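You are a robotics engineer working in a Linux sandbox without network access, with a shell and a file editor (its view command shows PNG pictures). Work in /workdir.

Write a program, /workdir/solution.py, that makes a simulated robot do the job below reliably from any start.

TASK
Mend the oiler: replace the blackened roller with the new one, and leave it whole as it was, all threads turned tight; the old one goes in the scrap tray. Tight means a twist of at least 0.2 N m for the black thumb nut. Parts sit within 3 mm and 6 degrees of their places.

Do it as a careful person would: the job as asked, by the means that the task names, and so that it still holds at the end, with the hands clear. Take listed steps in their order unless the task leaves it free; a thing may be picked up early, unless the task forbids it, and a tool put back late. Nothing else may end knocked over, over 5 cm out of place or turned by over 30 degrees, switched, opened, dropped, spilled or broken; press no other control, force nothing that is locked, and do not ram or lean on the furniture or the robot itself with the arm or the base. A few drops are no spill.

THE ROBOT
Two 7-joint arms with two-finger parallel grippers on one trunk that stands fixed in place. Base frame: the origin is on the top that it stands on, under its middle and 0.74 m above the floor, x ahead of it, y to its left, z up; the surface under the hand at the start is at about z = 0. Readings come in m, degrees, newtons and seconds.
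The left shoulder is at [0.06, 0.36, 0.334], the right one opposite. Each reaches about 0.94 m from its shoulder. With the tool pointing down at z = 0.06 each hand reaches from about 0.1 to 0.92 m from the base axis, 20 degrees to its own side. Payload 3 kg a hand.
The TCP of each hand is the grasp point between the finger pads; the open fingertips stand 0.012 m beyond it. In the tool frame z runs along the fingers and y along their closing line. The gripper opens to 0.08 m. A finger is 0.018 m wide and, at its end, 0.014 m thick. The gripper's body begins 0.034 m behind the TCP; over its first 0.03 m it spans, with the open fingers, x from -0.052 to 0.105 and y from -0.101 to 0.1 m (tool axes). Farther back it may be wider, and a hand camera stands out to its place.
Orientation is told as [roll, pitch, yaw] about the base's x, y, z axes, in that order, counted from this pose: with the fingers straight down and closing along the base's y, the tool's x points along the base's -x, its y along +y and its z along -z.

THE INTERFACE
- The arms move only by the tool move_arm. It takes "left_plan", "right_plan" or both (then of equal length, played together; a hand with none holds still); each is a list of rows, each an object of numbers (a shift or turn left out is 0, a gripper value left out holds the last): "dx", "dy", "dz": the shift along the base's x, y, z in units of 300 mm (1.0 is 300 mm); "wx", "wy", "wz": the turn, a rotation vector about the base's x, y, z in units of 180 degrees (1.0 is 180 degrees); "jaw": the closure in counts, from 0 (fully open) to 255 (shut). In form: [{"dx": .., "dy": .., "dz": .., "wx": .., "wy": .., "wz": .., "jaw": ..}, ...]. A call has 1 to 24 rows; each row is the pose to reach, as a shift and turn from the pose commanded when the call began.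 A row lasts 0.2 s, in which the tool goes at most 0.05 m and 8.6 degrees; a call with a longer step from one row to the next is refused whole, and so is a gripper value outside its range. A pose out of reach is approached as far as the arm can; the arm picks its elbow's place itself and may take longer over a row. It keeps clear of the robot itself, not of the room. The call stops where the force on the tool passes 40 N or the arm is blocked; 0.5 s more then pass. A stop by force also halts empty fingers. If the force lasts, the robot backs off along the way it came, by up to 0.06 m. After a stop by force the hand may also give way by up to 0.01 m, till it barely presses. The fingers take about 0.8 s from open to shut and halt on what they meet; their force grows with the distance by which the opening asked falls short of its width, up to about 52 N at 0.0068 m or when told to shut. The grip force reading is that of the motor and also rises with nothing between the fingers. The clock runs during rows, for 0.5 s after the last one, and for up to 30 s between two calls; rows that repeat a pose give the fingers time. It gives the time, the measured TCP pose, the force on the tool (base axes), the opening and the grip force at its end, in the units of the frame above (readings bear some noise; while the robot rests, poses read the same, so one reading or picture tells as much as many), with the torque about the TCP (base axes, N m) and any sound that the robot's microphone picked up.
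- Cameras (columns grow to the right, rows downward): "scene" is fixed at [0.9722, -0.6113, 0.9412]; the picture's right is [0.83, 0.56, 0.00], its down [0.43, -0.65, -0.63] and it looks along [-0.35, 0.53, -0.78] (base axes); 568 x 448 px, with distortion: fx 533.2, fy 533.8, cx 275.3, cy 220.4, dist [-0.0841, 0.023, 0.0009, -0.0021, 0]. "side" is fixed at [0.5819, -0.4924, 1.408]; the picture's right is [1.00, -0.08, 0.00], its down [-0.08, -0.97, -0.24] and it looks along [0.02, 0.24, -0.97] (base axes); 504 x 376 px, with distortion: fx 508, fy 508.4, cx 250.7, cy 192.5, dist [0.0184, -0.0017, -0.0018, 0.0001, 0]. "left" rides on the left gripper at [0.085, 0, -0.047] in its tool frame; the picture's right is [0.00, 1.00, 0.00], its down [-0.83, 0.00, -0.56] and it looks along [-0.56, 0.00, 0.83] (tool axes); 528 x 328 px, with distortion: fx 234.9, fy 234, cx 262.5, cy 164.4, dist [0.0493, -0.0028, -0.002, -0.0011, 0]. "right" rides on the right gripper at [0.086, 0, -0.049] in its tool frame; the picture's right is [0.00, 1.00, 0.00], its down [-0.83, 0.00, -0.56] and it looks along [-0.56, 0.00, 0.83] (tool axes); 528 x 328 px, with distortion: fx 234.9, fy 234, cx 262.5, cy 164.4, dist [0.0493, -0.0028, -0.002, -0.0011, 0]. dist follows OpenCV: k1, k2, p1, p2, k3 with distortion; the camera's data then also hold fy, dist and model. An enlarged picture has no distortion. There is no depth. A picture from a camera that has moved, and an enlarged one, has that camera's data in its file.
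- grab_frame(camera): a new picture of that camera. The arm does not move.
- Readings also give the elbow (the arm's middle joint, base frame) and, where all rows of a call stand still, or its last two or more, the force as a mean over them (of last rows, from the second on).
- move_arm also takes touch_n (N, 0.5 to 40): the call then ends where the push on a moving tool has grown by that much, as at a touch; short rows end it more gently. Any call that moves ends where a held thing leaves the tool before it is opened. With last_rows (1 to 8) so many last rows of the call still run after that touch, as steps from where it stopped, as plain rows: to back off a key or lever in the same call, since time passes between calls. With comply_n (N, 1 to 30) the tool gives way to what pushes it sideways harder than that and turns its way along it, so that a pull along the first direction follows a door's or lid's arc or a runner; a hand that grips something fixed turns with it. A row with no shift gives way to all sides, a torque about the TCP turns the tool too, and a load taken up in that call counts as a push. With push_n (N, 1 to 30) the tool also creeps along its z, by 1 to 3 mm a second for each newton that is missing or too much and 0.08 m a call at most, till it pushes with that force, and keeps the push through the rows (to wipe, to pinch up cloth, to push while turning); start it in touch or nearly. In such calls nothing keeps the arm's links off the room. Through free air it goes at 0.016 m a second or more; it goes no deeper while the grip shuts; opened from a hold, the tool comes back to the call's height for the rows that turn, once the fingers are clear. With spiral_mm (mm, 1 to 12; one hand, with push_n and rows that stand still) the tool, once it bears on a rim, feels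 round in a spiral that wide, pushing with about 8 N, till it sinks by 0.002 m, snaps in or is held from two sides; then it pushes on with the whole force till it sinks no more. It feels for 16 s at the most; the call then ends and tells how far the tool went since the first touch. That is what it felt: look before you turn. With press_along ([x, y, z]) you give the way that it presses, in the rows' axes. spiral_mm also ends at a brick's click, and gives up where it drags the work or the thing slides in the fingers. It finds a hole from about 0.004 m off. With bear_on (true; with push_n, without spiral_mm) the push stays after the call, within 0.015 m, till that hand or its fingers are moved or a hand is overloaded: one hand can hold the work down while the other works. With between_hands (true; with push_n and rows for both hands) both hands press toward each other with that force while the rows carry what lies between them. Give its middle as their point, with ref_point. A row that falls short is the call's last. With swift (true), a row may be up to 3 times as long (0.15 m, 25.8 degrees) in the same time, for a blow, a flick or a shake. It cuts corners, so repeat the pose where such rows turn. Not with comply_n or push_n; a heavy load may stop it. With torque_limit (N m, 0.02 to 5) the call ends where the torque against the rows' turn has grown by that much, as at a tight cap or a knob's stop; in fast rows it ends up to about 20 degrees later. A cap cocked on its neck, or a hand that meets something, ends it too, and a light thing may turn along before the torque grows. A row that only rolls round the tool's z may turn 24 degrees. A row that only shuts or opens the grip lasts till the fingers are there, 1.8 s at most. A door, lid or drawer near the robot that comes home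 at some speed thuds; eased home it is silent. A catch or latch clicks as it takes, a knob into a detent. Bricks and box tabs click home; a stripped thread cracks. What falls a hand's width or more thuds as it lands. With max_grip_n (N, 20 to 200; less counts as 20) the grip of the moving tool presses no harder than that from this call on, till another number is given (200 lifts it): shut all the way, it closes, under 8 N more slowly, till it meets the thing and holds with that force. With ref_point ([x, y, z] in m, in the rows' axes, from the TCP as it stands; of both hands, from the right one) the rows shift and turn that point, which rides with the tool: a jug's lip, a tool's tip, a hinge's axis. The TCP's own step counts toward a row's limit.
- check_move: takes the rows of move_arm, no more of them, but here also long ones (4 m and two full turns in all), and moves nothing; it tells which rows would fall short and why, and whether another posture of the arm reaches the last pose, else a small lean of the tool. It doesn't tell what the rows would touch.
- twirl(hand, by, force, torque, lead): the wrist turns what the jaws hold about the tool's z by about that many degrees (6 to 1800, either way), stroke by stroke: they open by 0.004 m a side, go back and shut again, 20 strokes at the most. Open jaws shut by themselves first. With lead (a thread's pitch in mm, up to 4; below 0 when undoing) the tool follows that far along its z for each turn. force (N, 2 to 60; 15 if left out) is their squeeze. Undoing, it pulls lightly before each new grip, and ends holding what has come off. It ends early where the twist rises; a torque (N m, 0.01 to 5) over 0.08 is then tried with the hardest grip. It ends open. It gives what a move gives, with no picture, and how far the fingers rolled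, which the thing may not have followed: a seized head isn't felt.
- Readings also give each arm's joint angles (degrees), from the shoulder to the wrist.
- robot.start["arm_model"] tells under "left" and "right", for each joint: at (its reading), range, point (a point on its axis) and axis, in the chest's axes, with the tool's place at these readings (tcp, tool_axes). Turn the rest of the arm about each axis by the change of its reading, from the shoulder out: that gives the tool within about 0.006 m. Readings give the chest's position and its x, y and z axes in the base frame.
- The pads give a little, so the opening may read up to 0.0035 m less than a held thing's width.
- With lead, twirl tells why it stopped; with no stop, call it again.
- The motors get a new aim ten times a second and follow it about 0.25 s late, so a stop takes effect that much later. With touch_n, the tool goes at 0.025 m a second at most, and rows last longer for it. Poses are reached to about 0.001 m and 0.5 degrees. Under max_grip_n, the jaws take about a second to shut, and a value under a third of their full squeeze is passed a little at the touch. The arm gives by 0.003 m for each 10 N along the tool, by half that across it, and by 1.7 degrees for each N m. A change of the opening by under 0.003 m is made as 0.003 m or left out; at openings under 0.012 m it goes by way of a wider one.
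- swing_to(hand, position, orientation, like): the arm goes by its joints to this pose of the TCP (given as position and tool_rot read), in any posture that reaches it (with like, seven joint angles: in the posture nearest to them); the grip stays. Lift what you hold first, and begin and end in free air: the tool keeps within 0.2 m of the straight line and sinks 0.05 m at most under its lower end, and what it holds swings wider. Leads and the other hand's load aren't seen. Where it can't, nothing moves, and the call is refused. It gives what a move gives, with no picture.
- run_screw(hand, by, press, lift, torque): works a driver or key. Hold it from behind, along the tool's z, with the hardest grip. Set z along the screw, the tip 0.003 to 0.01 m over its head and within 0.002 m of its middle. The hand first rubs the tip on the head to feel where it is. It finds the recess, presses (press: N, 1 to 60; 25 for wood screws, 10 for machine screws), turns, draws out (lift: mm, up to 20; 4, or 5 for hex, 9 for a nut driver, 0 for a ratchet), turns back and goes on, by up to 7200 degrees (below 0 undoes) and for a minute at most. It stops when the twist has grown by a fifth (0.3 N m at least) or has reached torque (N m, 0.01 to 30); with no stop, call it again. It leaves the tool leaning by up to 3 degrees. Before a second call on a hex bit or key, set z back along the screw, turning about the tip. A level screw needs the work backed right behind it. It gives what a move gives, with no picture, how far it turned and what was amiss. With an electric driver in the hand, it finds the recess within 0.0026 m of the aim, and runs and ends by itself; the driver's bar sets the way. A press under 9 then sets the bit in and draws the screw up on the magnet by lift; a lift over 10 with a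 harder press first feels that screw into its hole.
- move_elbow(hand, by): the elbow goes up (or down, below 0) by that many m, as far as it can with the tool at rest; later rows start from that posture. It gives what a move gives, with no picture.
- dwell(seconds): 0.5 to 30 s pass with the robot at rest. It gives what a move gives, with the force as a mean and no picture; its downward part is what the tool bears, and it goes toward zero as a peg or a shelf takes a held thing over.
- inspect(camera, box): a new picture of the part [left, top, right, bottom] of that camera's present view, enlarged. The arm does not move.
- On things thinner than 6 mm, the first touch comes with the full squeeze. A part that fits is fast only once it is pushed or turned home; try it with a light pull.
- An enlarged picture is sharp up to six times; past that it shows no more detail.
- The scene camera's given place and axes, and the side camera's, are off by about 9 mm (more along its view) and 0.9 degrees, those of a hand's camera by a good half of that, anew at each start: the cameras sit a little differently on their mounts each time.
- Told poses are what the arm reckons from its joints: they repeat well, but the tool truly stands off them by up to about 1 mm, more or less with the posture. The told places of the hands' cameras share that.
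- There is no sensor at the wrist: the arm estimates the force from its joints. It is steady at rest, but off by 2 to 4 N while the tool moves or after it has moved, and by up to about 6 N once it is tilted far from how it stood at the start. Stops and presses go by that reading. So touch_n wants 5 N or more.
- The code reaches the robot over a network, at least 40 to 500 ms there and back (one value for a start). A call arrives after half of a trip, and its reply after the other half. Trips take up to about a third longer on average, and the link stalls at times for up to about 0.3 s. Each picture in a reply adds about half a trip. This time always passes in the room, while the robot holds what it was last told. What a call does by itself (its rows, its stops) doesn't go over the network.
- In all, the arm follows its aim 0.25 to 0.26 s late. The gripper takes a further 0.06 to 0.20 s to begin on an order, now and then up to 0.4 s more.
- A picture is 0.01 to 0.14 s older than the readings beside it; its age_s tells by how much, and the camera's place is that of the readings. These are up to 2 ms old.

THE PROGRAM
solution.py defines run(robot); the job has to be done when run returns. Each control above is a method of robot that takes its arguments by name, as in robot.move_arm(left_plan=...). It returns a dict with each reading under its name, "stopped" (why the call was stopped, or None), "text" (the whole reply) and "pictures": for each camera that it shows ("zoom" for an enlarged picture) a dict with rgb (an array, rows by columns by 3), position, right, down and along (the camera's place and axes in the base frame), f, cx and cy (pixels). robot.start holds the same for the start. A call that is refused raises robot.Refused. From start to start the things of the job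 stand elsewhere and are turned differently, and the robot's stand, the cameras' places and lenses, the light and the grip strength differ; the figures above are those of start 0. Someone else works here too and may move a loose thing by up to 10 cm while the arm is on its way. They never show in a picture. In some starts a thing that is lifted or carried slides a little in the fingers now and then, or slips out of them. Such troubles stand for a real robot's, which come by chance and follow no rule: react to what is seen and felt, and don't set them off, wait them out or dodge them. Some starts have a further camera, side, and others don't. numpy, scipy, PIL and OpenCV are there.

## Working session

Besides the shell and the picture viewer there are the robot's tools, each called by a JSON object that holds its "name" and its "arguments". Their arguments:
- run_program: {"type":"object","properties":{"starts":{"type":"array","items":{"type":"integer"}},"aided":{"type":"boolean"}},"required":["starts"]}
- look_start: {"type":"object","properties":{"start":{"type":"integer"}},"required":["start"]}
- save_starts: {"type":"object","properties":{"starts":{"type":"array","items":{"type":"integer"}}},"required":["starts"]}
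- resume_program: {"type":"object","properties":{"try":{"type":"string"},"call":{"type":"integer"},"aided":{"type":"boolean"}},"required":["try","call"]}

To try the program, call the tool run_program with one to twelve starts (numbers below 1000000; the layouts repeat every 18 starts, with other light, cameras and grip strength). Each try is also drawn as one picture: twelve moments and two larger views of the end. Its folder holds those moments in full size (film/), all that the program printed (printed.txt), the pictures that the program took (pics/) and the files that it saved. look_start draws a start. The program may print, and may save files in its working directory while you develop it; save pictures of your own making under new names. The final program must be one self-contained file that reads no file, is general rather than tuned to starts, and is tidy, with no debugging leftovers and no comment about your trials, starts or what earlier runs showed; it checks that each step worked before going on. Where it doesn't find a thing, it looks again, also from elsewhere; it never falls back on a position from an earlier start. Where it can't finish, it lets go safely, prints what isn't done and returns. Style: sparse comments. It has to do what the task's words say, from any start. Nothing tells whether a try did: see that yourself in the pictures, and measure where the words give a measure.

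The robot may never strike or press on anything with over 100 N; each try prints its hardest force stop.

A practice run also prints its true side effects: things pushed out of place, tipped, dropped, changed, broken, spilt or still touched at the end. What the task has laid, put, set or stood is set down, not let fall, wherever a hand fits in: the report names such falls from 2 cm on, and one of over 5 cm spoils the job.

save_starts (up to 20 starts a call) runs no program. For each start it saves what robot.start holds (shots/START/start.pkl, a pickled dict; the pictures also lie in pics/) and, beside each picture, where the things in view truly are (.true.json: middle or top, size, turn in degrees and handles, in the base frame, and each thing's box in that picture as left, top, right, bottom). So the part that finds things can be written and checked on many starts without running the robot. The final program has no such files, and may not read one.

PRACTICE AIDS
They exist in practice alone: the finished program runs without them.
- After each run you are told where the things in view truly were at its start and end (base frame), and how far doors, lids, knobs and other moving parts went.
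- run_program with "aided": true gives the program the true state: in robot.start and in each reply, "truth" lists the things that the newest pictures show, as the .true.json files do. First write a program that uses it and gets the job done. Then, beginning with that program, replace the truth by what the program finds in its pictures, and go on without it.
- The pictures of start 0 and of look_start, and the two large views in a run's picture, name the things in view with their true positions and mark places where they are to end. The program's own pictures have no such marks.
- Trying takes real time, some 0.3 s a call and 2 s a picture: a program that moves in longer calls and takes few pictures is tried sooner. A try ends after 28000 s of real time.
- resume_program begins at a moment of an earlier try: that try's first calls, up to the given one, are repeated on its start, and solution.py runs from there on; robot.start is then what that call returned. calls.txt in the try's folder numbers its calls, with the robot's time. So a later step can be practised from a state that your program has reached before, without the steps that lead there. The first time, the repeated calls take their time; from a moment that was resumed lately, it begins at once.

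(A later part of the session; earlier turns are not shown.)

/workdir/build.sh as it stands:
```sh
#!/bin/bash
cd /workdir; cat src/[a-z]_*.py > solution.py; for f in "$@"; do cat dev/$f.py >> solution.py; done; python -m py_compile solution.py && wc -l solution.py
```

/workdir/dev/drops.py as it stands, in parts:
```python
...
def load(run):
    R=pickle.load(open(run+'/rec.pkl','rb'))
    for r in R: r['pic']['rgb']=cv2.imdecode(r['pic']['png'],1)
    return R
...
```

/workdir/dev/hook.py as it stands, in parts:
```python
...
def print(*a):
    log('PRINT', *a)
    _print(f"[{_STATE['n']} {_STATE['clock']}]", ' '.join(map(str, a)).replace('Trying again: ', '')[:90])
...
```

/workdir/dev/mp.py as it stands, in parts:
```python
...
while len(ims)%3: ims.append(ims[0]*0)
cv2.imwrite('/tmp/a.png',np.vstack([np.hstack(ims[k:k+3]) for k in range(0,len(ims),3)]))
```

```bash
cd /workdir && python - <<'EOF'
for r in ('044_start323',):
    L=[l.split() for l in open(f'runs/{r}/calls.txt') if l[0].isdigit()]
    t=[0]+[float(l[1]) for l in L]
    print(' '.join((f'\n[{i+1}]G' if l[-1]=='grab_frame' else f'{t[i+1]-t[i]:.1f}') for i,l in enumerate(L)))
EOF
```

```text
2.0 4.8 1.3 1.6 3.0 
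[6]G 5.0 
[8]G 4.5 
[10]G 4.6 
[12]G 4.4 
[14]G 3.4 
[16]G 4.4 
[18]G 4.5 
[20]G 4.3 
[22]G 7.1 1.7 1.4 3.1 3.7 4.0 4.1 4.0 3.9 4.3 4.0 3.9 4.0 4.2 3.9 4.6 4.0 3.8 4.1 1.4 1.1 4.7 4.1 1.4 1.8 5.2 
[49]G 2.3 4.1 1.5 2.9 5.2 1.5 1.7 1.5 1.4 1.3 3.0 3.9 3.9 4.0 4.1 3.9 3.7 4.0 4.2 3.9 3.8 3.8 4.1 3.8 4.2 3.8 1.4 1.8 4.1 
[79]G 2.2 3.8 1.5 2.8 3.1 1.4 1.4 3.8 1.8 1.8 4.5 
[91]G 2.3 3.8 2.3 2.7 2.6 1.4 1.6 1.5 1.4 3.4 1.5 2.2 4.0 
[105]G 2.1 3.9 1.3 2.8 2.5 1.4 1.6 1.3 1.4 1.3 3.4 2.0 2.5 5.9 
[120]G 2.8 3.6 1.4 2.8 2.7 1.7 1.8 1.5 1.4 4.2 2.0 2.7 1.8 3.9 
[135]G 4.4 
[137]G 2.2 3.9 1.5 2.7 
[142]G 4.2 
[144]G 2.6 1.7 1.4 
[148]G 1.9 1.3 1.4 5.8 2.6 1.3 2.9 5.2 
[157]G 2.3 3.7 1.4 2.8 2.0 
[163]G 2.3 1.7 2.0 
[167]G 1.8 3.5 2.0 1.0 2.8 3.1 1.6 
[175]G 1.8 1.3 4.9 1.4 2.5 
[181]G 3.1 
[183]G 2.5 1.3 2.1 
[187]G 1.8 3.4 1.9 2.8 4.5 1.7 
[194]G 1.9 1.3 4.1 1.4 2.4 
[200]G 3.2 
[202]G 2.4 1.6 1.9 
[206]G 1.8 1.4 3.4 1.4 2.8 2.5 1.6 
[214]G 1.9 3.1 1.4 2.1 
[219]G 3.4 
[221]G 2.3 1.4 1.8 
[225]G 2.0 3.8 1.6 2.6 2.8 1.3 
[232]G 2.0 1.4 1.4 3.6 1.4 1.7 
[239]G 3.4 
[241]G 2.1 1.4 2.0 
[245]G 1.8 3.4 1.3 2.9 4.5 1.4 
[252]G 2.0 1.4 1.5 1.8 1.4 3.7 1.6 1.4 1.8 
[262]G 1.7 
[264]G 1.9 1.1 1.4 3.0 4.1 4.3 4.0 4.3 4.0 4.3 3.8 4.2 3.7 4.2 4.4 4.2 4.0 4.2 3.8 4.3 3.9 3.9 1.3 1.4 1.4 1.4 1.3 1.4 1.4 1.4 1.4 1.3 1.5 1.4 1.4 1.4 1.4 1.4 1.5 1.4 1.3 1.5 1.3 1.6 1.9 1.8 
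[311]G 3.5 
[313]G 2.2 1.7 1.9 
[317]G 4.9 1.5 2.8 4.9 1.5 
[323]G 1.7 1.4 1.4 2.5 1.5 1.8 
[330]G 1.8 
[332]G 1.8 1.8 1.4 2.9 3.9 4.3 4.0 4.2 3.8 4.2 4.0 4.2 4.1 3.9 3.9 3.9 4.0 4.2 4.1 4.2 4.0 3.7 1.3 1.5 1.3 1.4 1.3 1.4 1.4 1.3 1.4 1.4 1.4 1.4 1.4 1.4 1.4 1.5 1.5 1.3 1.4 1.3 1.4 1.5 1.3 1.9 
[379]G 1.6 2.6
```

```bash
cd /workdir && cat > solution.py <<'EOF'
def run(robot):
    def show(r): print({k: v for k, v in r.items() if k.startswith('right') and 'joint' not in k and 'elbow' not in k}, r.get('stopped'))
    show(robot.start)
    robot.grab_frame(camera='right'); robot.grab_frame(camera='scene')
    show(robot.dwell(seconds=0.5))
    show(robot.move_arm(right_plan=[{'dz': 0.02 / 0.3}, {'dz': 0.04 / 0.3}]))
EOF
```

```text
(no output)
```

{"name": "resume_program", "arguments": {"try": "runs/044_start323", "call": 170}}

```text
start 323: the program ran to its end; ended at 450 s after 4 calls; force stops 0; side effects: wj oiler new is still touched; picture: runs/045_start323/film.png
truly, at the start (base frame, m): new roller middle [0.774, -0.366, 0.015], turned -148.0 degrees; yellow upper roller middle [0.5, -0.145, 0.06], turned 0.0 degrees; oiler bridge middle [0.5, -0.145, 0.115], turned 0.0 degrees; black thumb nut middle [0.443, -0.163, 0.107], turned 0.0 degrees; black thumb nut middle [0.557, -0.127, 0.107], turned 0.0 degrees; blackened roller middle [0.5, -0.145, 0.03], turned 0.0 degrees; scrap tray top [0.765, -0.03, 0.004], turned 0.0 degrees; oiler leaflet middle [0.487, 0.228, 0.133], turned -17.0 degrees; scrap tray middle [0.765, -0.03, 0.015], turned 0.0 degrees; wooden roller rest middle [0.722, -0.216, 0.016], turned -3.0 degrees
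truly, at the end (base frame, m): new roller middle [0.391, -0.379, 0.055], turned -148.0 degrees; yellow upper roller middle [0.387, -0.288, 0.015], turned -135.0 degrees; red wick bar middle [0.45, -0.005, 0.008], turned -45.0 degrees; oiler bridge middle [0.591, -0.34, 0.023], turned 45.0 degrees; black thumb nut middle [0.546, -0.264, 0.007], turned -177.0 degrees; black thumb nut middle [0.472, -0.311, 0.007], turned -38.0 degrees; blackened roller middle [0.765, -0.029, 0.019], turned 0.0 degrees; scrap tray top [0.765, -0.03, 0.004], turned 0.0 degrees; grey parts tray middle [0.235, -0.075, 0.008], turned 0.0 degrees; wooden roller rest middle [0.722, -0.216, 0.016], turned -3.0 degrees
{'right_position': [0.3817, -0.3861, 0.0182], 'right_tool_rot': [0.1, 0.1, 31.5], 'right_ft_force': [-1.8, -1.5, 7.6], 'right_mean force': [1.26, -2.2, 1.5], 'right_ft_torque': [0.62, -0.16, 0.04], 'right_opening': 0.0289, 'right_finger_force': 46.9} None
{'right_position': [0.3817, -0.3861, 0.0181], 'right_tool_rot': [0.1, 0.1, 31.5], 'right_ft_force': [-0.7, -1.1, -0.2], 'right_mean force': [-1.06, -0.78, 0.61], 'right_ft_torque': [-0.18, -0.06, -0.14], 'right_opening': 0.0289, 'right_finger_force': 47.0} None
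{'right_position': [0.3814, -0.3858, 0.0579], 'right_tool_rot': [0.1, 0.1, 31.6], 'right_ft_force': [-0.9, -1.1, -2.2], 'right_ft_torque': [-0.13, -0.03, 0.08], 'right_opening': 0.0289, 'right_finger_force': 47.0} None
```

```bash
cd /workdir && ./build.sh && cmp solution.py final_v3.py && ls runs/045*/pics
```

```text
1491 solution.py
212_right.json
212_right.png
213_scene.json
213_scene.png
```

```bash
cd /workdir && python - <<'EOF'
import cv2,glob,numpy as np
ims=[]
for s in range(315,327):
    im=cv2.imread(f'runs/044_start{s}/film.png')
    h=im.shape[0]; c=im[600:,640:]
    f=sorted(glob.glob(f'runs/044_start{s}/pics/*_right.png')+glob.glob(f'runs/044_start{s}/pics/*_left.png'))[-1]
    c=cv2.imread(f); c=cv2.resize(c,(440,273)); cv2.putText(c,str(s),(5,20),0,0.7,(0,255,0),2); ims.append(c)
cv2.imwrite('/tmp/a.png',np.vstack([np.hstack(ims[i:i+3]) for i in range(0,12,3)]))
ims=[]
for s in range(315,327):
    c=cv2.imread(sorted(glob.glob(f'runs/044_start{s}/film/*.png'))[-1]); c=c[c.shape[0]//4:, c.shape[1]//6:]; c=cv2.resize(c,(440,312)); cv2.putText(c,str(s),(5,20),0,0.7,(0,255,0),2); ims.append(c)
cv2.imwrite('/tmp/b.png',np.vstack([np.hstack(ims[i:i+3]) for i in range(0,12,3)]))
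EOF
```

```text
(no output)
```

View /tmp/b.png

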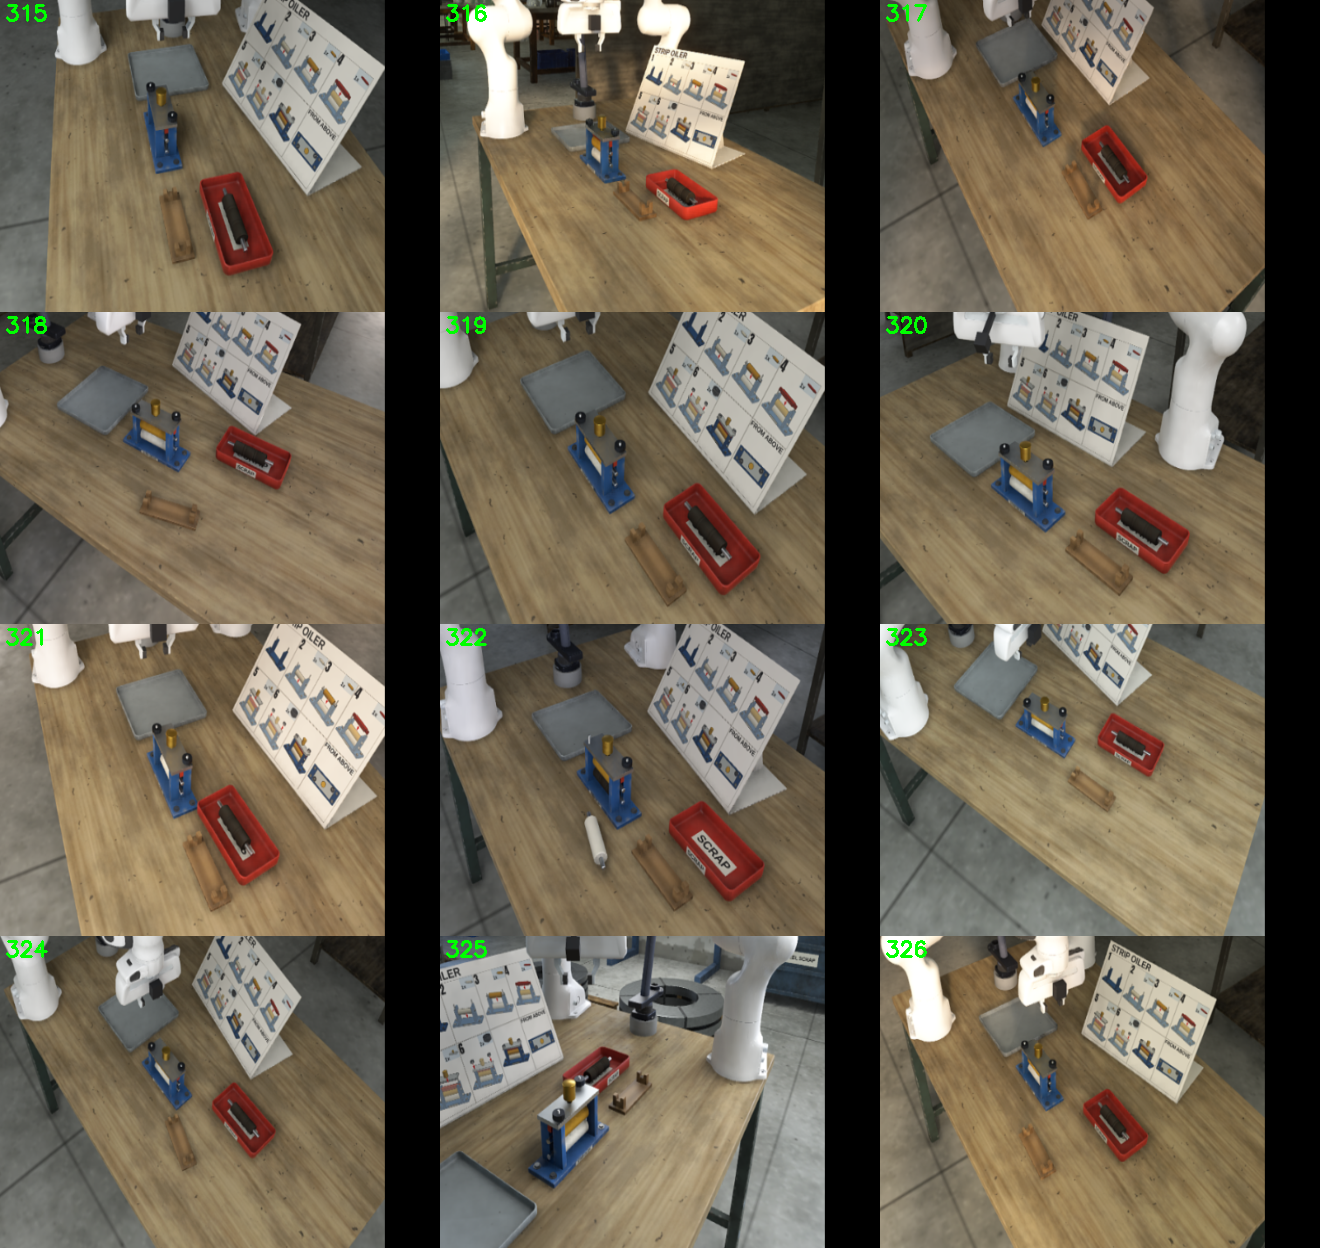

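{"name": "run_program", "arguments": {"starts": [327,328,329,330,331,332,333,334,335,336,337,338]}}

```text
start 327: the program ran to its end; ended at 819 s after 366 calls; force stops 0; side effects: none; picture: runs/046_start327/film.png
truly, at the start (base frame, m): new roller middle [0.351, 0.293, 0.015], turned 75.0 degrees; yellow upper roller middle [0.6, 0.145, 0.06], turned -180.0 degrees; red wick bar middle [0.6, 0.145, 0.082], turned -180.0 degrees; oiler bridge middle [0.6, 0.145, 0.115], turned 180.0 degrees; black thumb nut middle [0.657, 0.163, 0.107], turned -180.0 degrees; black thumb nut middle [0.543, 0.127, 0.107], turned -180.0 degrees; blackened roller middle [0.6, 0.145, 0.03], turned -180.0 degrees; scrap tray top [0.419, 0.05, 0.004], turned -178.0 degrees; oiler leaflet middle [0.608, -0.196, 0.133], turned 170.0 degrees; wooden roller rest middle [0.447, 0.318, 0.016], turned -150.0 degrees; scrap tray middle [0.419, 0.05, 0.015], turned -178.0 degrees
truly, at the end (base frame, m): new roller middle [0.601, 0.145, 0.03], turned 0.0 degrees; yellow upper roller middle [0.6, 0.145, 0.06], turned -180.0 degrees; red wick bar middle [0.601, 0.145, 0.082], turned -180.0 degrees; oiler bridge middle [0.6, 0.145, 0.115], turned -180.0 degrees; black thumb nut middle [0.657, 0.163, 0.107], turned 105.0 degrees; black thumb nut middle [0.543, 0.127, 0.107], turned -115.0 degrees; blackened roller middle [0.419, 0.049, 0.019], turned -178.0 degrees; scrap tray top [0.419, 0.05, 0.004], turned -178.0 degrees; scrap tray middle [0.419, 0.05, 0.015], turned -178.0 degrees; wooden roller rest middle [0.447, 0.318, 0.016], turned -150.0 degrees; oiler leaflet middle [0.608, -0.196, 0.133], turned 170.0 degrees; grey parts tray middle [0.865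, 0.075, 0.008], turned -180.0 degrees

start 328: the program ran to its end; ended at 762 s after 388 calls; force stops 0; side effects: none; picture: runs/046_start328/film.png
truly, at the start (base frame, m): new roller middle [0.56, -0.07, 0.015], turned -165.0 degrees; yellow upper roller middle [0.6, -0.145, 0.06], turned 0.0 degrees; red wick bar middle [0.6, -0.145, 0.082], turned 0.0 degrees; oiler bridge middle [0.6, -0.145, 0.115], turned 0.0 degrees; black thumb nut middle [0.543, -0.163, 0.107], turned 0.0 degrees; black thumb nut middle [0.657, -0.127, 0.107], turned 0.0 degrees; blackened roller middle [0.6, -0.145, 0.03], turned 0.0 degrees; scrap tray top [0.865, -0.03, 0.004], turned 0.0 degrees; oiler leaflet middle [0.475, 0.226, 0.133], turned -10.0 degrees
truly, at the end (base frame, m): new roller middle [0.601, -0.145, 0.03], turned 180.0 degrees; yellow upper roller middle [0.6, -0.145, 0.06], turned 0.0 degrees; red wick bar middle [0.6, -0.145, 0.082], turned 0.0 degrees; oiler bridge middle [0.6, -0.145, 0.115], turned 0.0 degrees; black thumb nut middle [0.543, -0.163, 0.107], turned 9.0 degrees; black thumb nut middle [0.657, -0.127, 0.107], turned -12.0 degrees; blackened roller middle [0.863, -0.029, 0.019], turned 0.0 degrees; scrap tray top [0.865, -0.03, 0.004], turned 0.0 degrees; grey parts tray middle [0.335, -0.075, 0.008], turned 0.0 degrees; wooden roller rest middle [0.84, -0.16, 0.016], turned 0.0 degrees; oiler leaflet middle [0.475, 0.226, 0.133], turned -10.0 degrees

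start 329: the program ran to its end; ended at 721 s after 386 calls; force stops 0; side effects: none; picture: runs/046_start329/film.png
truly, at the start (base frame, m): new roller middle [0.641, -0.248, 0.015], turned 148.0 degrees; yellow upper roller middle [0.5, -0.145, 0.06], turned 0.0 degrees; oiler bridge middle [0.5, -0.145, 0.115], turned 0.0 degrees; black thumb nut middle [0.443, -0.163, 0.107], turned 0.0 degrees; black thumb nut middle [0.557, -0.127, 0.107], turned 0.0 degrees; blackened roller middle [0.5, -0.145, 0.03], turned 0.0 degrees; scrap tray top [0.765, -0.03, 0.004], turned 0.0 degrees; oiler leaflet middle [0.395, 0.24, 0.133], turned 9.0 degrees
truly, at the end (base frame, m): new roller middle [0.5, -0.145, 0.03], turned 0.0 degrees; yellow upper roller middle [0.5, -0.145, 0.06], turned 0.0 degrees; oiler bridge middle [0.5, -0.145, 0.115], turned 0.0 degrees; black thumb nut middle [0.443, -0.163, 0.107], turned -108.0 degrees; black thumb nut middle [0.557, -0.127, 0.107], turned -10.0 degrees; blackened roller middle [0.765, -0.029, 0.019], turned 0.0 degrees; scrap tray top [0.765, -0.03, 0.004], turned 0.0 degrees; grey parts tray middle [0.235, -0.075, 0.008], turned 0.0 degrees; wooden roller rest middle [0.74, -0.16, 0.016], turned 0.0 degrees
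Trying again: the new roller is no longer seen in its place
Trying again: the part slipped out of the fingers

start 330: the program ran to its end; ended at 749 s after 400 calls; force stops 0; side effects: none; picture: runs/046_start330/film.png
truly, at the start (base frame, m): new roller middle [0.582, -0.203, 0.015], turned 5.0 degrees; yellow upper roller middle [0.5, -0.145, 0.06], turned 0.0 degrees; red wick bar middle [0.5, -0.145, 0.082], turned 0.0 degrees; oiler bridge middle [0.5, -0.145, 0.115], turned 0.0 degrees; black thumb nut middle [0.443, -0.163, 0.107], turned 0.0 degrees; black thumb nut middle [0.557, -0.127, 0.107], turned 0.0 degrees; blackened roller middle [0.5, -0.145, 0.03], turned 0.0 degrees; scrap tray top [0.765, -0.03, 0.004], turned 0.0 degrees; oiler leaflet middle [0.505, 0.209, 0.133], turned -4.0 degrees; scrap tray middle [0.765, -0.03, 0.015], turned 0.0 degrees; wooden roller rest middle [0.74, -0.16, 0.016], turned 0.0 degrees
truly, at the end (base frame, m): new roller middle [0.5, -0.145, 0.03], turned 0.0 degrees; yellow upper roller middle [0.5, -0.144, 0.06], turned 0.0 degrees; red wick bar middle [0.5, -0.145, 0.082], turned 0.0 degrees; oiler bridge middle [0.499, -0.145, 0.115], turned -1.0 degrees; black thumb nut middle [0.443, -0.163, 0.107], turned 67.0 degrees; black thumb nut middle [0.557, -0.127, 0.107], turned 71.0 degrees; blackened roller middle [0.764, -0.028, 0.019], turned 0.0 degrees; scrap tray top [0.765, -0.03, 0.004], turned 0.0 degrees; grey parts tray middle [0.235, -0.075, 0.008], turned 0.0 degrees; wooden roller rest middle [0.74, -0.16, 0.016], turned 0.0 degrees; oiler leaflet middle [0.505, 0.209, 0.133], turned -4.0 degrees

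start 331: the program ran to its end; ended at 836 s after 396 calls; force stops 1, the hardest at 40 N; side effects: none; picture: runs/046_start331/film.png
truly, at the start (base frame, m): new roller middle [0.677, -0.231, 0.015], turned -145.0 degrees; yellow upper roller middle [0.6, -0.145, 0.06], turned 0.0 degrees; red wick bar middle [0.6, -0.145, 0.082], turned 0.0 degrees; oiler bridge middle [0.6, -0.145, 0.115], turned 0.0 degrees; black thumb nut middle [0.543, -0.163, 0.107], turned 0.0 degrees; black thumb nut middle [0.657, -0.127, 0.107], turned 0.0 degrees; blackened roller middle [0.6, -0.145, 0.03], turned 0.0 degrees; scrap tray top [0.865, -0.03, 0.004], turned 0.0 degrees; oiler leaflet middle [0.662, 0.199, 0.133], turned 10.0 degrees; grey parts tray middle [0.335, -0.075, 0.008], turned 0.0 degrees
truly, at the end (base frame, m): new roller middle [0.601, -0.145, 0.03], turned -180.0 degrees; yellow upper roller middle [0.6, -0.145, 0.06], turned 0.0 degrees; red wick bar middle [0.599, -0.145, 0.082], turned 0.0 degrees; oiler bridge middle [0.599, -0.145, 0.115], turned -1.0 degrees; black thumb nut middle [0.543, -0.163, 0.107], turned 160.0 degrees; black thumb nut middle [0.657, -0.127, 0.107], turned 80.0 degrees; blackened roller middle [0.855, -0.028, 0.019], turned 0.0 degrees; scrap tray top [0.865, -0.03, 0.004], turned 0.0 degrees; grey parts tray middle [0.335, -0.075, 0.008], turned 0.0 degrees; wooden roller rest middle [0.84, -0.16, 0.016], turned 0.0 degrees; oiler leaflet middle [0.662, 0.199, 0.133], turned 10.0 degrees

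start 332: the program ran to its end; ended at 904 s after 477 calls; force stops 0; side effects: none; picture: runs/046_start332/film.png
truly, at the start (base frame, m): new roller middle [0.581, -0.211, 0.015], turned -11.0 degrees; yellow upper roller middle [0.55, -0.145, 0.06], turned 0.0 degrees; oiler bridge middle [0.55, -0.145, 0.115], turned 0.0 degrees; black thumb nut middle [0.493, -0.163, 0.107], turned 0.0 degrees; black thumb nut middle [0.607, -0.127, 0.107], turned 0.0 degrees; blackened roller middle [0.55, -0.145, 0.03], turned 0.0 degrees; scrap tray top [0.815, -0.03, 0.004], turned 0.0 degrees; oiler leaflet middle [0.465, 0.169, 0.133], turned 0.0 degrees
truly, at the end (base frame, m): new roller middle [0.551, -0.145, 0.03], turned 180.0 degrees; yellow upper roller middle [0.55, -0.145, 0.06], turned 0.0 degrees; oiler bridge middle [0.551, -0.145, 0.115], turned 0.0 degrees; black thumb nut middle [0.493, -0.163, 0.107], turned -86.0 degrees; black thumb nut middle [0.607, -0.127, 0.107], turned -11.0 degrees; blackened roller middle [0.803, -0.029, 0.019], turned -180.0 degrees; scrap tray top [0.815, -0.03, 0.004], turned 0.0 degrees; grey parts tray middle [0.285, -0.075, 0.008], turned 0.0 degrees; oiler leaflet middle [0.465, 0.169, 0.133], turned 0.0 degrees; wooden roller rest middle [0.79, -0.16, 0.016], turned 0.0 degrees
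Trying again: the part slipped out of the fingers

start 333: the program ran to its end; ended at 756 s after 379 calls; force stops 0; side effects: none; picture: runs/046_start333/film.png
truly, at the start (base frame, m): new roller middle [0.575, -0.063, 0.015], turned 143.0 degrees; yellow upper roller middle [0.5, -0.145, 0.06], turned 0.0 degrees; red wick bar middle [0.5, -0.145, 0.082], turned 0.0 degrees; oiler bridge middle [0.5, -0.145, 0.115], turned 0.0 degrees; black thumb nut middle [0.443, -0.163, 0.107], turned 0.0 degrees; black thumb nut middle [0.557, -0.127, 0.107], turned 0.0 degrees; blackened roller middle [0.5, -0.145, 0.03], turned 0.0 degrees; scrap tray top [0.765, -0.03, 0.004], turned 0.0 degrees; oiler leaflet middle [0.518, 0.227, 0.133], turned 11.0 degrees
truly, at the end (base frame, m): new roller middle [0.5, -0.145, 0.03], turned -180.0 degrees; yellow upper roller middle [0.5, -0.145, 0.06], turned 0.0 degrees; red wick bar middle [0.499, -0.145, 0.082], turned 0.0 degrees; oiler bridge middle [0.5, -0.145, 0.115], turned 0.0 degrees; black thumb nut middle [0.443, -0.163, 0.107], turned 85.0 degrees; black thumb nut middle [0.557, -0.127, 0.107], turned -82.0 degrees; blackened roller middle [0.765, -0.028, 0.019], turned 0.0 degrees; scrap tray top [0.765, -0.03, 0.004], turned 0.0 degrees; wooden roller rest middle [0.74, -0.16, 0.016], turned 0.0 degrees; scrap tray middle [0.765, -0.03, 0.015], turned 0.0 degrees; oiler leaflet middle [0.518, 0.227, 0.133], turned 11.0 degrees; grey parts tray middle [0.235, -0.075, 0.008], turned 0.0 degrees

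start 334: the program ran to its end; ended at 1004 s after 338 calls; force stops 0; side effects: wj oiler bridge on the floor; picture: runs/046_start334/film.png
truly, at the start (base frame, m): new roller middle [0.608, -0.248, 0.015], turned -175.0 degrees; yellow upper roller middle [0.5, -0.145, 0.06], turned 0.0 degrees; oiler bridge middle [0.5, -0.145, 0.115], turned 0.0 degrees; black thumb nut middle [0.443, -0.163, 0.107], turned 0.0 degrees; black thumb nut middle [0.557, -0.127, 0.107], turned 0.0 degrees; blackened roller middle [0.5, -0.145, 0.03], turned 0.0 degrees; scrap tray top [0.765, -0.03, 0.004], turned 0.0 degrees; oiler leaflet middle [0.422, 0.22, 0.133], turned 14.0 degrees; scrap tray middle [0.765, -0.03, 0.015], turned 0.0 degrees; grey parts tray middle [0.235, -0.075, 0.008], turned 0.0 degrees
truly, at the end (base frame, m): new roller middle [0.5, -0.145, 0.03], turned 180.0 degrees; yellow upper roller middle [0.5, -0.145, 0.06], turned 0.0 degrees; red wick bar middle [0.5, -0.145, 0.082], turned 0.0 degrees; oiler bridge middle [0.485, -0.535, -0.717], turned -1.0 degrees; black thumb nut middle [0.71, -0.324, 0.007], turned -131.0 degrees; black thumb nut middle [0.635, -0.34, 0.007], turned -129.0 degrees; blackened roller middle [0.754, -0.029, 0.019], turned 0.0 degrees; scrap tray top [0.765, -0.03, 0.004], turned 0.0 degrees; wooden roller rest middle [0.74, -0.16, 0.016], turned 0.0 degrees; scrap tray middle [0.765, -0.03, 0.015], turned 0.0 degrees
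Stopped, as the bridge was not found. Not done: put in the bridge, fasten the second thumb nut, fasten the first thumb nut

start 335: the program ran to its end; ended at 822 s after 409 calls; force stops 0; side effects: none; picture: runs/046_start335/film.png
truly, at the start (base frame, m): new roller middle [0.727, -0.219, 0.015], turned 24.0 degrees; yellow upper roller middle [0.45, -0.145, 0.06], turned 0.0 degrees; oiler bridge middle [0.45, -0.145, 0.115], turned 0.0 degrees; black thumb nut middle [0.393, -0.163, 0.107], turned 0.0 degrees; black thumb nut middle [0.507, -0.127, 0.107], turned 0.0 degrees; blackened roller middle [0.45, -0.145, 0.03], turned 0.0 degrees; scrap tray top [0.715, -0.03, 0.004], turned 0.0 degrees; oiler leaflet middle [0.333, 0.175, 0.133], turned 2.0 degrees; scrap tray middle [0.715, -0.03, 0.015], turned 0.0 degrees; wooden roller rest middle [0.722, -0.153, 0.016], turned -3.0 degrees
truly, at the end (base frame, m): new roller middle [0.45, -0.145, 0.03], turned 0.0 degrees; yellow upper roller middle [0.45, -0.145, 0.06], turned 0.0 degrees; oiler bridge middle [0.45, -0.145, 0.115], turned 0.0 degrees; black thumb nut middle [0.393, -0.163, 0.107], turned -82.0 degrees; black thumb nut middle [0.507, -0.127, 0.107], turned 88.0 degrees; blackened roller middle [0.705, -0.029, 0.019], turned 0.0 degrees; scrap tray top [0.715, -0.03, 0.004], turned 0.0 degrees; grey parts tray middle [0.185, -0.075, 0.008], turned 0.0 degrees; oiler leaflet middle [0.333, 0.175, 0.133], turned 2.0 degrees; wooden roller rest middle [0.722, -0.153, 0.016], turned -3.0 degrees
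Trying again: the part slipped out of the fingers
Trying again: the part slipped out of the fingers

start 336: the program ran to its end; ended at 918 s after 391 calls; force stops 0; side effects: none; picture: runs/046_start336/film.png
truly, at the start (base frame, m): new roller middle [0.818, -0.334, 0.015], turned -119.0 degrees; yellow upper roller middle [0.6, -0.145, 0.06], turned 0.0 degrees; oiler bridge middle [0.6, -0.145, 0.115], turned 0.0 degrees; black thumb nut middle [0.543, -0.163, 0.107], turned 0.0 degrees; black thumb nut middle [0.657, -0.127, 0.107], turned 0.0 degrees; blackened roller middle [0.6, -0.145, 0.03], turned 0.0 degrees; scrap tray top [0.865, -0.03, 0.004], turned 0.0 degrees; oiler leaflet middle [0.672, 0.222, 0.133], turned -20.0 degrees; wooden roller rest middle [0.741, -0.294, 0.016], turned 14.0 degrees; grey parts tray middle [0.335, -0.075, 0.008], turned 0.0 degrees
truly, at the end (base frame, m): new roller middle [0.6, -0.145, 0.03], turned -180.0 degrees; yellow upper roller middle [0.6, -0.145, 0.06], turned 0.0 degrees; oiler bridge middle [0.601, -0.145, 0.115], turned 0.0 degrees; black thumb nut middle [0.543, -0.163, 0.107], turned 41.0 degrees; black thumb nut middle [0.657, -0.127, 0.107], turned -10.0 degrees; blackened roller middle [0.853, -0.029, 0.019], turned 0.0 degrees; scrap tray top [0.865, -0.03, 0.004], turned 0.0 degrees; grey parts tray middle [0.335, -0.075, 0.008], turned 0.0 degrees; wooden roller rest middle [0.741, -0.294, 0.016], turned 14.0 degrees

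start 337: the program ran to its end; ended at 876 s after 444 calls; force stops 0; side effects: none; picture: runs/046_start337/film.png
truly, at the start (base frame, m): new roller middle [0.632, -0.064, 0.015], turned 31.0 degrees; yellow upper roller middle [0.6, -0.145, 0.06], turned 0.0 degrees; red wick bar middle [0.6, -0.145, 0.082], turned 0.0 degrees; oiler bridge middle [0.6, -0.145, 0.115], turned 0.0 degrees; black thumb nut middle [0.543, -0.163, 0.107], turned 0.0 degrees; black thumb nut middle [0.657, -0.127, 0.107], turned 0.0 degrees; blackened roller middle [0.6, -0.145, 0.03], turned 0.0 degrees; scrap tray top [0.865, -0.03, 0.004], turned 0.0 degrees; oiler leaflet middle [0.674, 0.2, 0.133], turned -1.0 degrees; grey parts tray middle [0.335, -0.075, 0.008], turned 0.0 degrees; scrap tray middle [0.865, -0.03, 0.015], turned 0.0 degrees
truly, at the end (base frame, m): new roller middle [0.6, -0.145, 0.03], turned 0.0 degrees; yellow upper roller middle [0.6, -0.145, 0.06], turned 0.0 degrees; red wick bar middle [0.6, -0.145, 0.082], turned 0.0 degrees; oiler bridge middle [0.6, -0.145, 0.115], turned 0.0 degrees; black thumb nut middle [0.543, -0.163, 0.107], turned -79.0 degrees; black thumb nut middle [0.657, -0.127, 0.107], turned 81.0 degrees; blackened roller middle [0.865, -0.029, 0.019], turned -180.0 degrees; scrap tray top [0.865, -0.03, 0.004], turned 0.0 degrees; grey parts tray middle [0.335, -0.075, 0.008], turned 0.0 degrees; wooden roller rest middle [0.84, -0.16, 0.016], turned 0.0 degrees; oiler leaflet middle [0.674, 0.2, 0.133], turned -1.0 degrees
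Trying again: the wick bar is no longer seen in its place

start 338: the program ran to its end; ended at 737 s after 362 calls; force stops 0; side effects: none; picture: runs/046_start338/film.png
truly, at the start (base frame, m): new roller middle [0.578, 0.226, 0.015], turned -126.0 degrees; yellow upper roller middle [0.495, 0.15, 0.06], turned 90.0 degrees; red wick bar middle [0.495, 0.15, 0.082], turned 90.0 degrees; oiler bridge middle [0.495, 0.15, 0.115], turned 90.0 degrees; black thumb nut middle [0.513, 0.093, 0.107], turned 90.0 degrees; black thumb nut middle [0.477, 0.207, 0.107], turned 90.0 degrees; blackened roller middle [0.495, 0.15, 0.03], turned 90.0 degrees; scrap tray top [0.38, 0.415, 0.004], turned 90.0 degrees; scrap tray middle [0.38, 0.415, 0.015], turned 90.0 degrees; grey parts tray middle [0.425, -0.115, 0.008], turned 90.0 degrees; wooden roller rest middle [0.51, 0.39, 0.016], turned 90.0 degrees
truly, at the end (base frame, m): new roller middle [0.495, 0.149, 0.03], turned -90.0 degrees; yellow upper roller middle [0.495, 0.149, 0.06], turned 90.0 degrees; red wick bar middle [0.495, 0.15, 0.082], turned 90.0 degrees; oiler bridge middle [0.495, 0.151, 0.115], turned 90.0 degrees; black thumb nut middle [0.513, 0.093, 0.107], turned 132.0 degrees; black thumb nut middle [0.477, 0.207, 0.107], turned 9.0 degrees; blackened roller middle [0.379, 0.414, 0.019], turned 90.0 degrees; scrap tray top [0.38, 0.415, 0.004], turned 90.0 degrees; grey parts tray middle [0.425, -0.115, 0.008], turned 90.0 degrees; oiler leaflet middle [0.166, 0.026, 0.133], turned 92.0 degrees; wooden roller rest middle [0.51, 0.39, 0.016], turned 90.0 degrees
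```

```bash
cd /workdir && cmp solution.py final_v3.py; ls runs/046_start334/pics | grep png | tr '\n' ' ' | cut -c1-900; echo; cat dev/mp.py; python - <<'EOF'
for r in ('046_start334',):
    L=[l.split() for l in open(f'runs/{r}/calls.txt') if l[0].isdigit()]
    t=[0]+[float(l[1]) for l in L]
    print(' '.join((f'\n[{i+1} {t[i+1]:.0f}s]G' if l[-1]=='grab_frame' else f'{t[i+1]-t[i]:.1f}') for i,l in enumerate(L[:235])))
EOF
```

```text
000_left.png 000_right.png 000_scene.png 000_side.png 008_right.png 011_right.png 014_right.png 017_right.png 019_right.png 022_right.png 025_right.png 027_right.png 030_right.png 069_right.png 107_right.png 123_right.png 141_right.png 156_right.png 171_right.png 174_right.png 179_right.png 181_right.png 187_right.png 197_right.png 202_right.png 204_right.png 209_right.png 216_right.png 222_right.png 224_right.png 228_right.png 236_right.png 243_right.png 245_right.png 249_right.png 251_right.png 253_right.png 255_right.png 259_right.png 261_right.png 263_right.png 265_right.png 267_right.png 269_right.png 271_right.png 274_right.png 276_right.png 278_right.png 281_right.png 283_right.png 285_right.png 287_right.png 290_right.png 292_right.png 294_right.png 296_right.png 299_right.png 301_right.png 305_right.png 308_right.png 310_right.png 312_right.png 314_right.png 316_right.png 318_ri

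import sys,glob,cv2,numpy as np,os
run=sys.argv[1]; ims=[]
for n in sys.argv[2:]:
    f=glob.glob(f'{run}/pics/{int(n):03d}_*.png')[0]; im=cv2.imread(f); cv2.putText(im,os.path.basename(f),(5,18),0,0.6,(0,255,255),2); ims.append(im)
while len(ims)%3: ims.append(ims[0]*0)
cv2.imwrite('/tmp/a.png',np.vstack([np.hstack(ims[k:k+3]) for k in range(0,len(ims),3)]))
1.6 4.5 1.2 1.8 2.5 
[6 12s]G 4.8 
[8 17s]G 4.7 
[10 23s]G 4.6 
[12 28s]G 4.5 
[14 33s]G 3.4 
[16 37s]G 4.3 
[18 42s]G 4.4 
[20 46s]G 4.2 
[22 51s]G 7.0 1.7 1.3 3.1 3.8 3.8 4.0 3.9 3.8 4.3 3.7 3.8 3.8 3.8 3.9 3.8 4.1 3.7 3.9 1.5 1.2 4.4 3.9 1.3 1.8 4.9 
[49 142s]G 2.2 3.8 1.7 2.7 5.4 2.7 1.2 1.5 1.4 1.4 3.0 3.7 3.9 4.0 4.4 3.8 3.8 3.8 4.1 4.0 3.9 3.8 3.8 3.9 3.8 3.7 1.4 1.8 6.1 
[79 237s]G 2.1 3.9 1.3 2.9 2.8 1.3 1.4 1.4 3.8 1.6 1.8 5.0 
[92 267s]G 2.6 3.7 1.5 2.6 3.7 1.2 1.6 1.4 1.5 1.6 3.4 1.8 2.1 6.5 2.9 
[108 305s]G 2.2 3.8 1.4 2.8 3.5 1.4 1.6 1.5 3.4 2.1 2.5 4.7 
[121 337s]G 2.3 3.8 1.5 2.9 3.4 1.8 1.8 1.6 4.3 2.0 2.8 1.9 3.8 
[135 371s]G 4.5 
[137 376s]G 2.4 3.9 1.4 2.8 
[142 388s]G 3.8 
[144 392s]G 6.0 1.6 1.8 2.1 
[149 404s]G 1.8 1.5 1.3 3.5 1.4 2.9 2.2 1.5 
[158 421s]G 1.8 5.5 1.3 2.6 
[163 432s]G 4.1 
[165 437s]G 2.4 1.7 2.0 
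[169 444s]G 1.9 3.4 1.4 2.9 3.5 1.6 
[176 459s]G 1.9 4.7 1.5 2.3 
[181 470s]G 4.2 
[183 474s]G 2.3 1.7 1.9 
[187 481s]G 4.0 1.6 2.7 5.6 2.8 1.7 
[194 500s]G 1.7 1.5 1.4 3.1 1.8 2.0 
[201 512s]G 4.4 
[203 517s]G 2.4 3.0 
[206 522s]G 3.6 
[208 527s]G 3.8 
[210 531s]G 3.7 
[212 535s]G 24.4 1.6 
[215 562s]G 3.7 
[217 566s]G 3.7 
[219 570s]G 3.7 
[221 574s]G 4.2 
[223 579s]G 3.7 
[225 583s]G 3.7 
[227 587s]G 3.8 
[229 591s]G 22.7 
[231 614s]G 3.7 
[233 619s]G 3.6 
[235 623s]G
```

View /workdir/runs/046_start334/film.png

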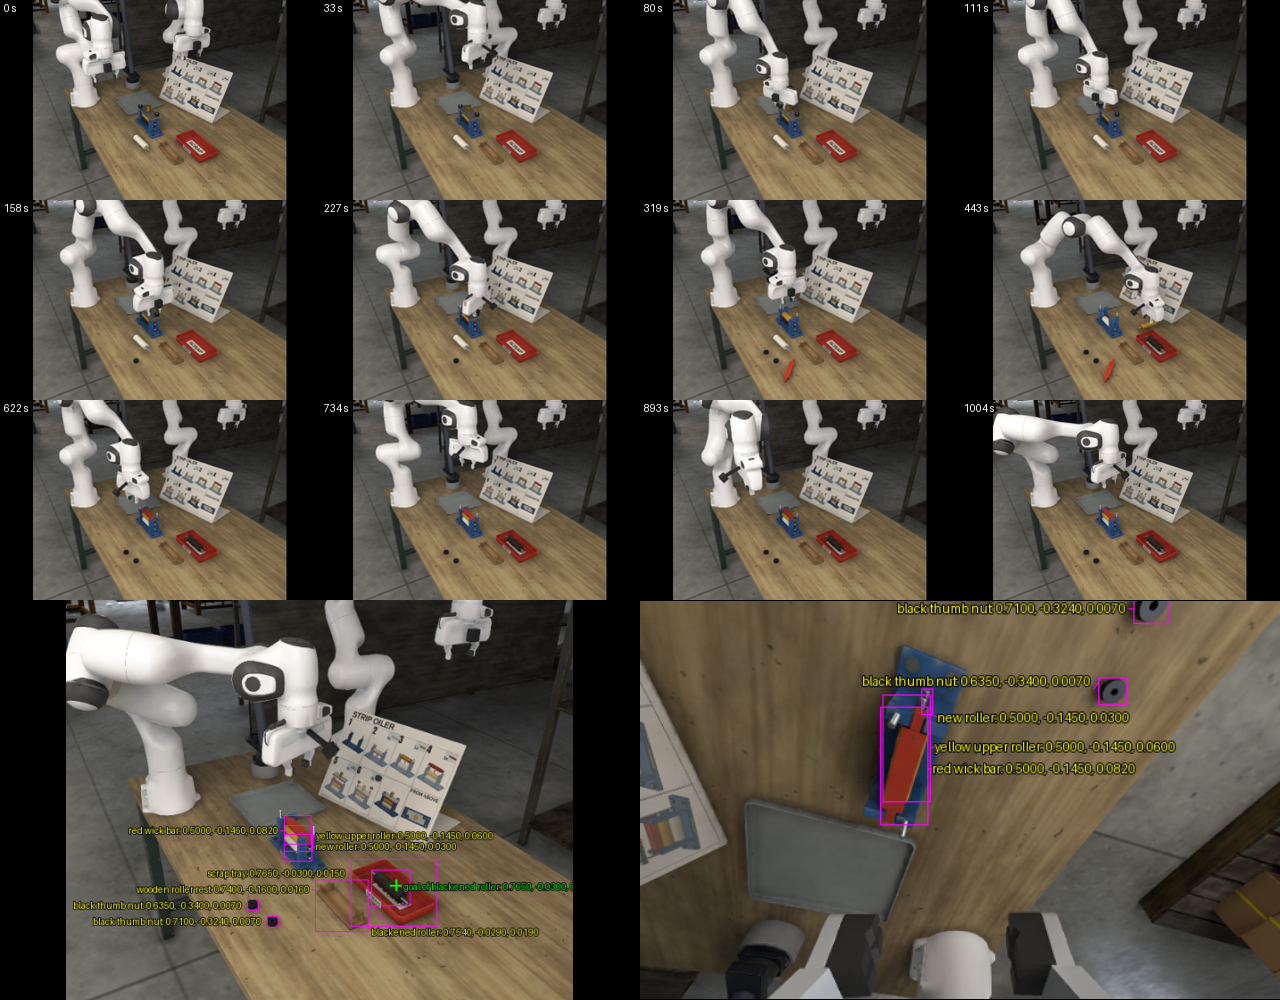

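```bash
cd /workdir && python dev/mp.py runs/046_start334 11 14 17 19 69 107 123 141 156 && python - <<'EOF'
import json
for n in (69,107,123,141,156):
    d=json.load(open(f'/workdir/runs/046_start334/pics/{n:03d}_right.json')); print(n,[round(x,3) for x in d['position']])
EOF
```

```text
69 [0.791, -0.35, 0.214]
107 [0.605, -0.42, 0.214]
123 [0.484, -0.619, 0.214]
141 [0.723, -0.233, 0.214]
156 [0.603, -0.05, 0.214]
```

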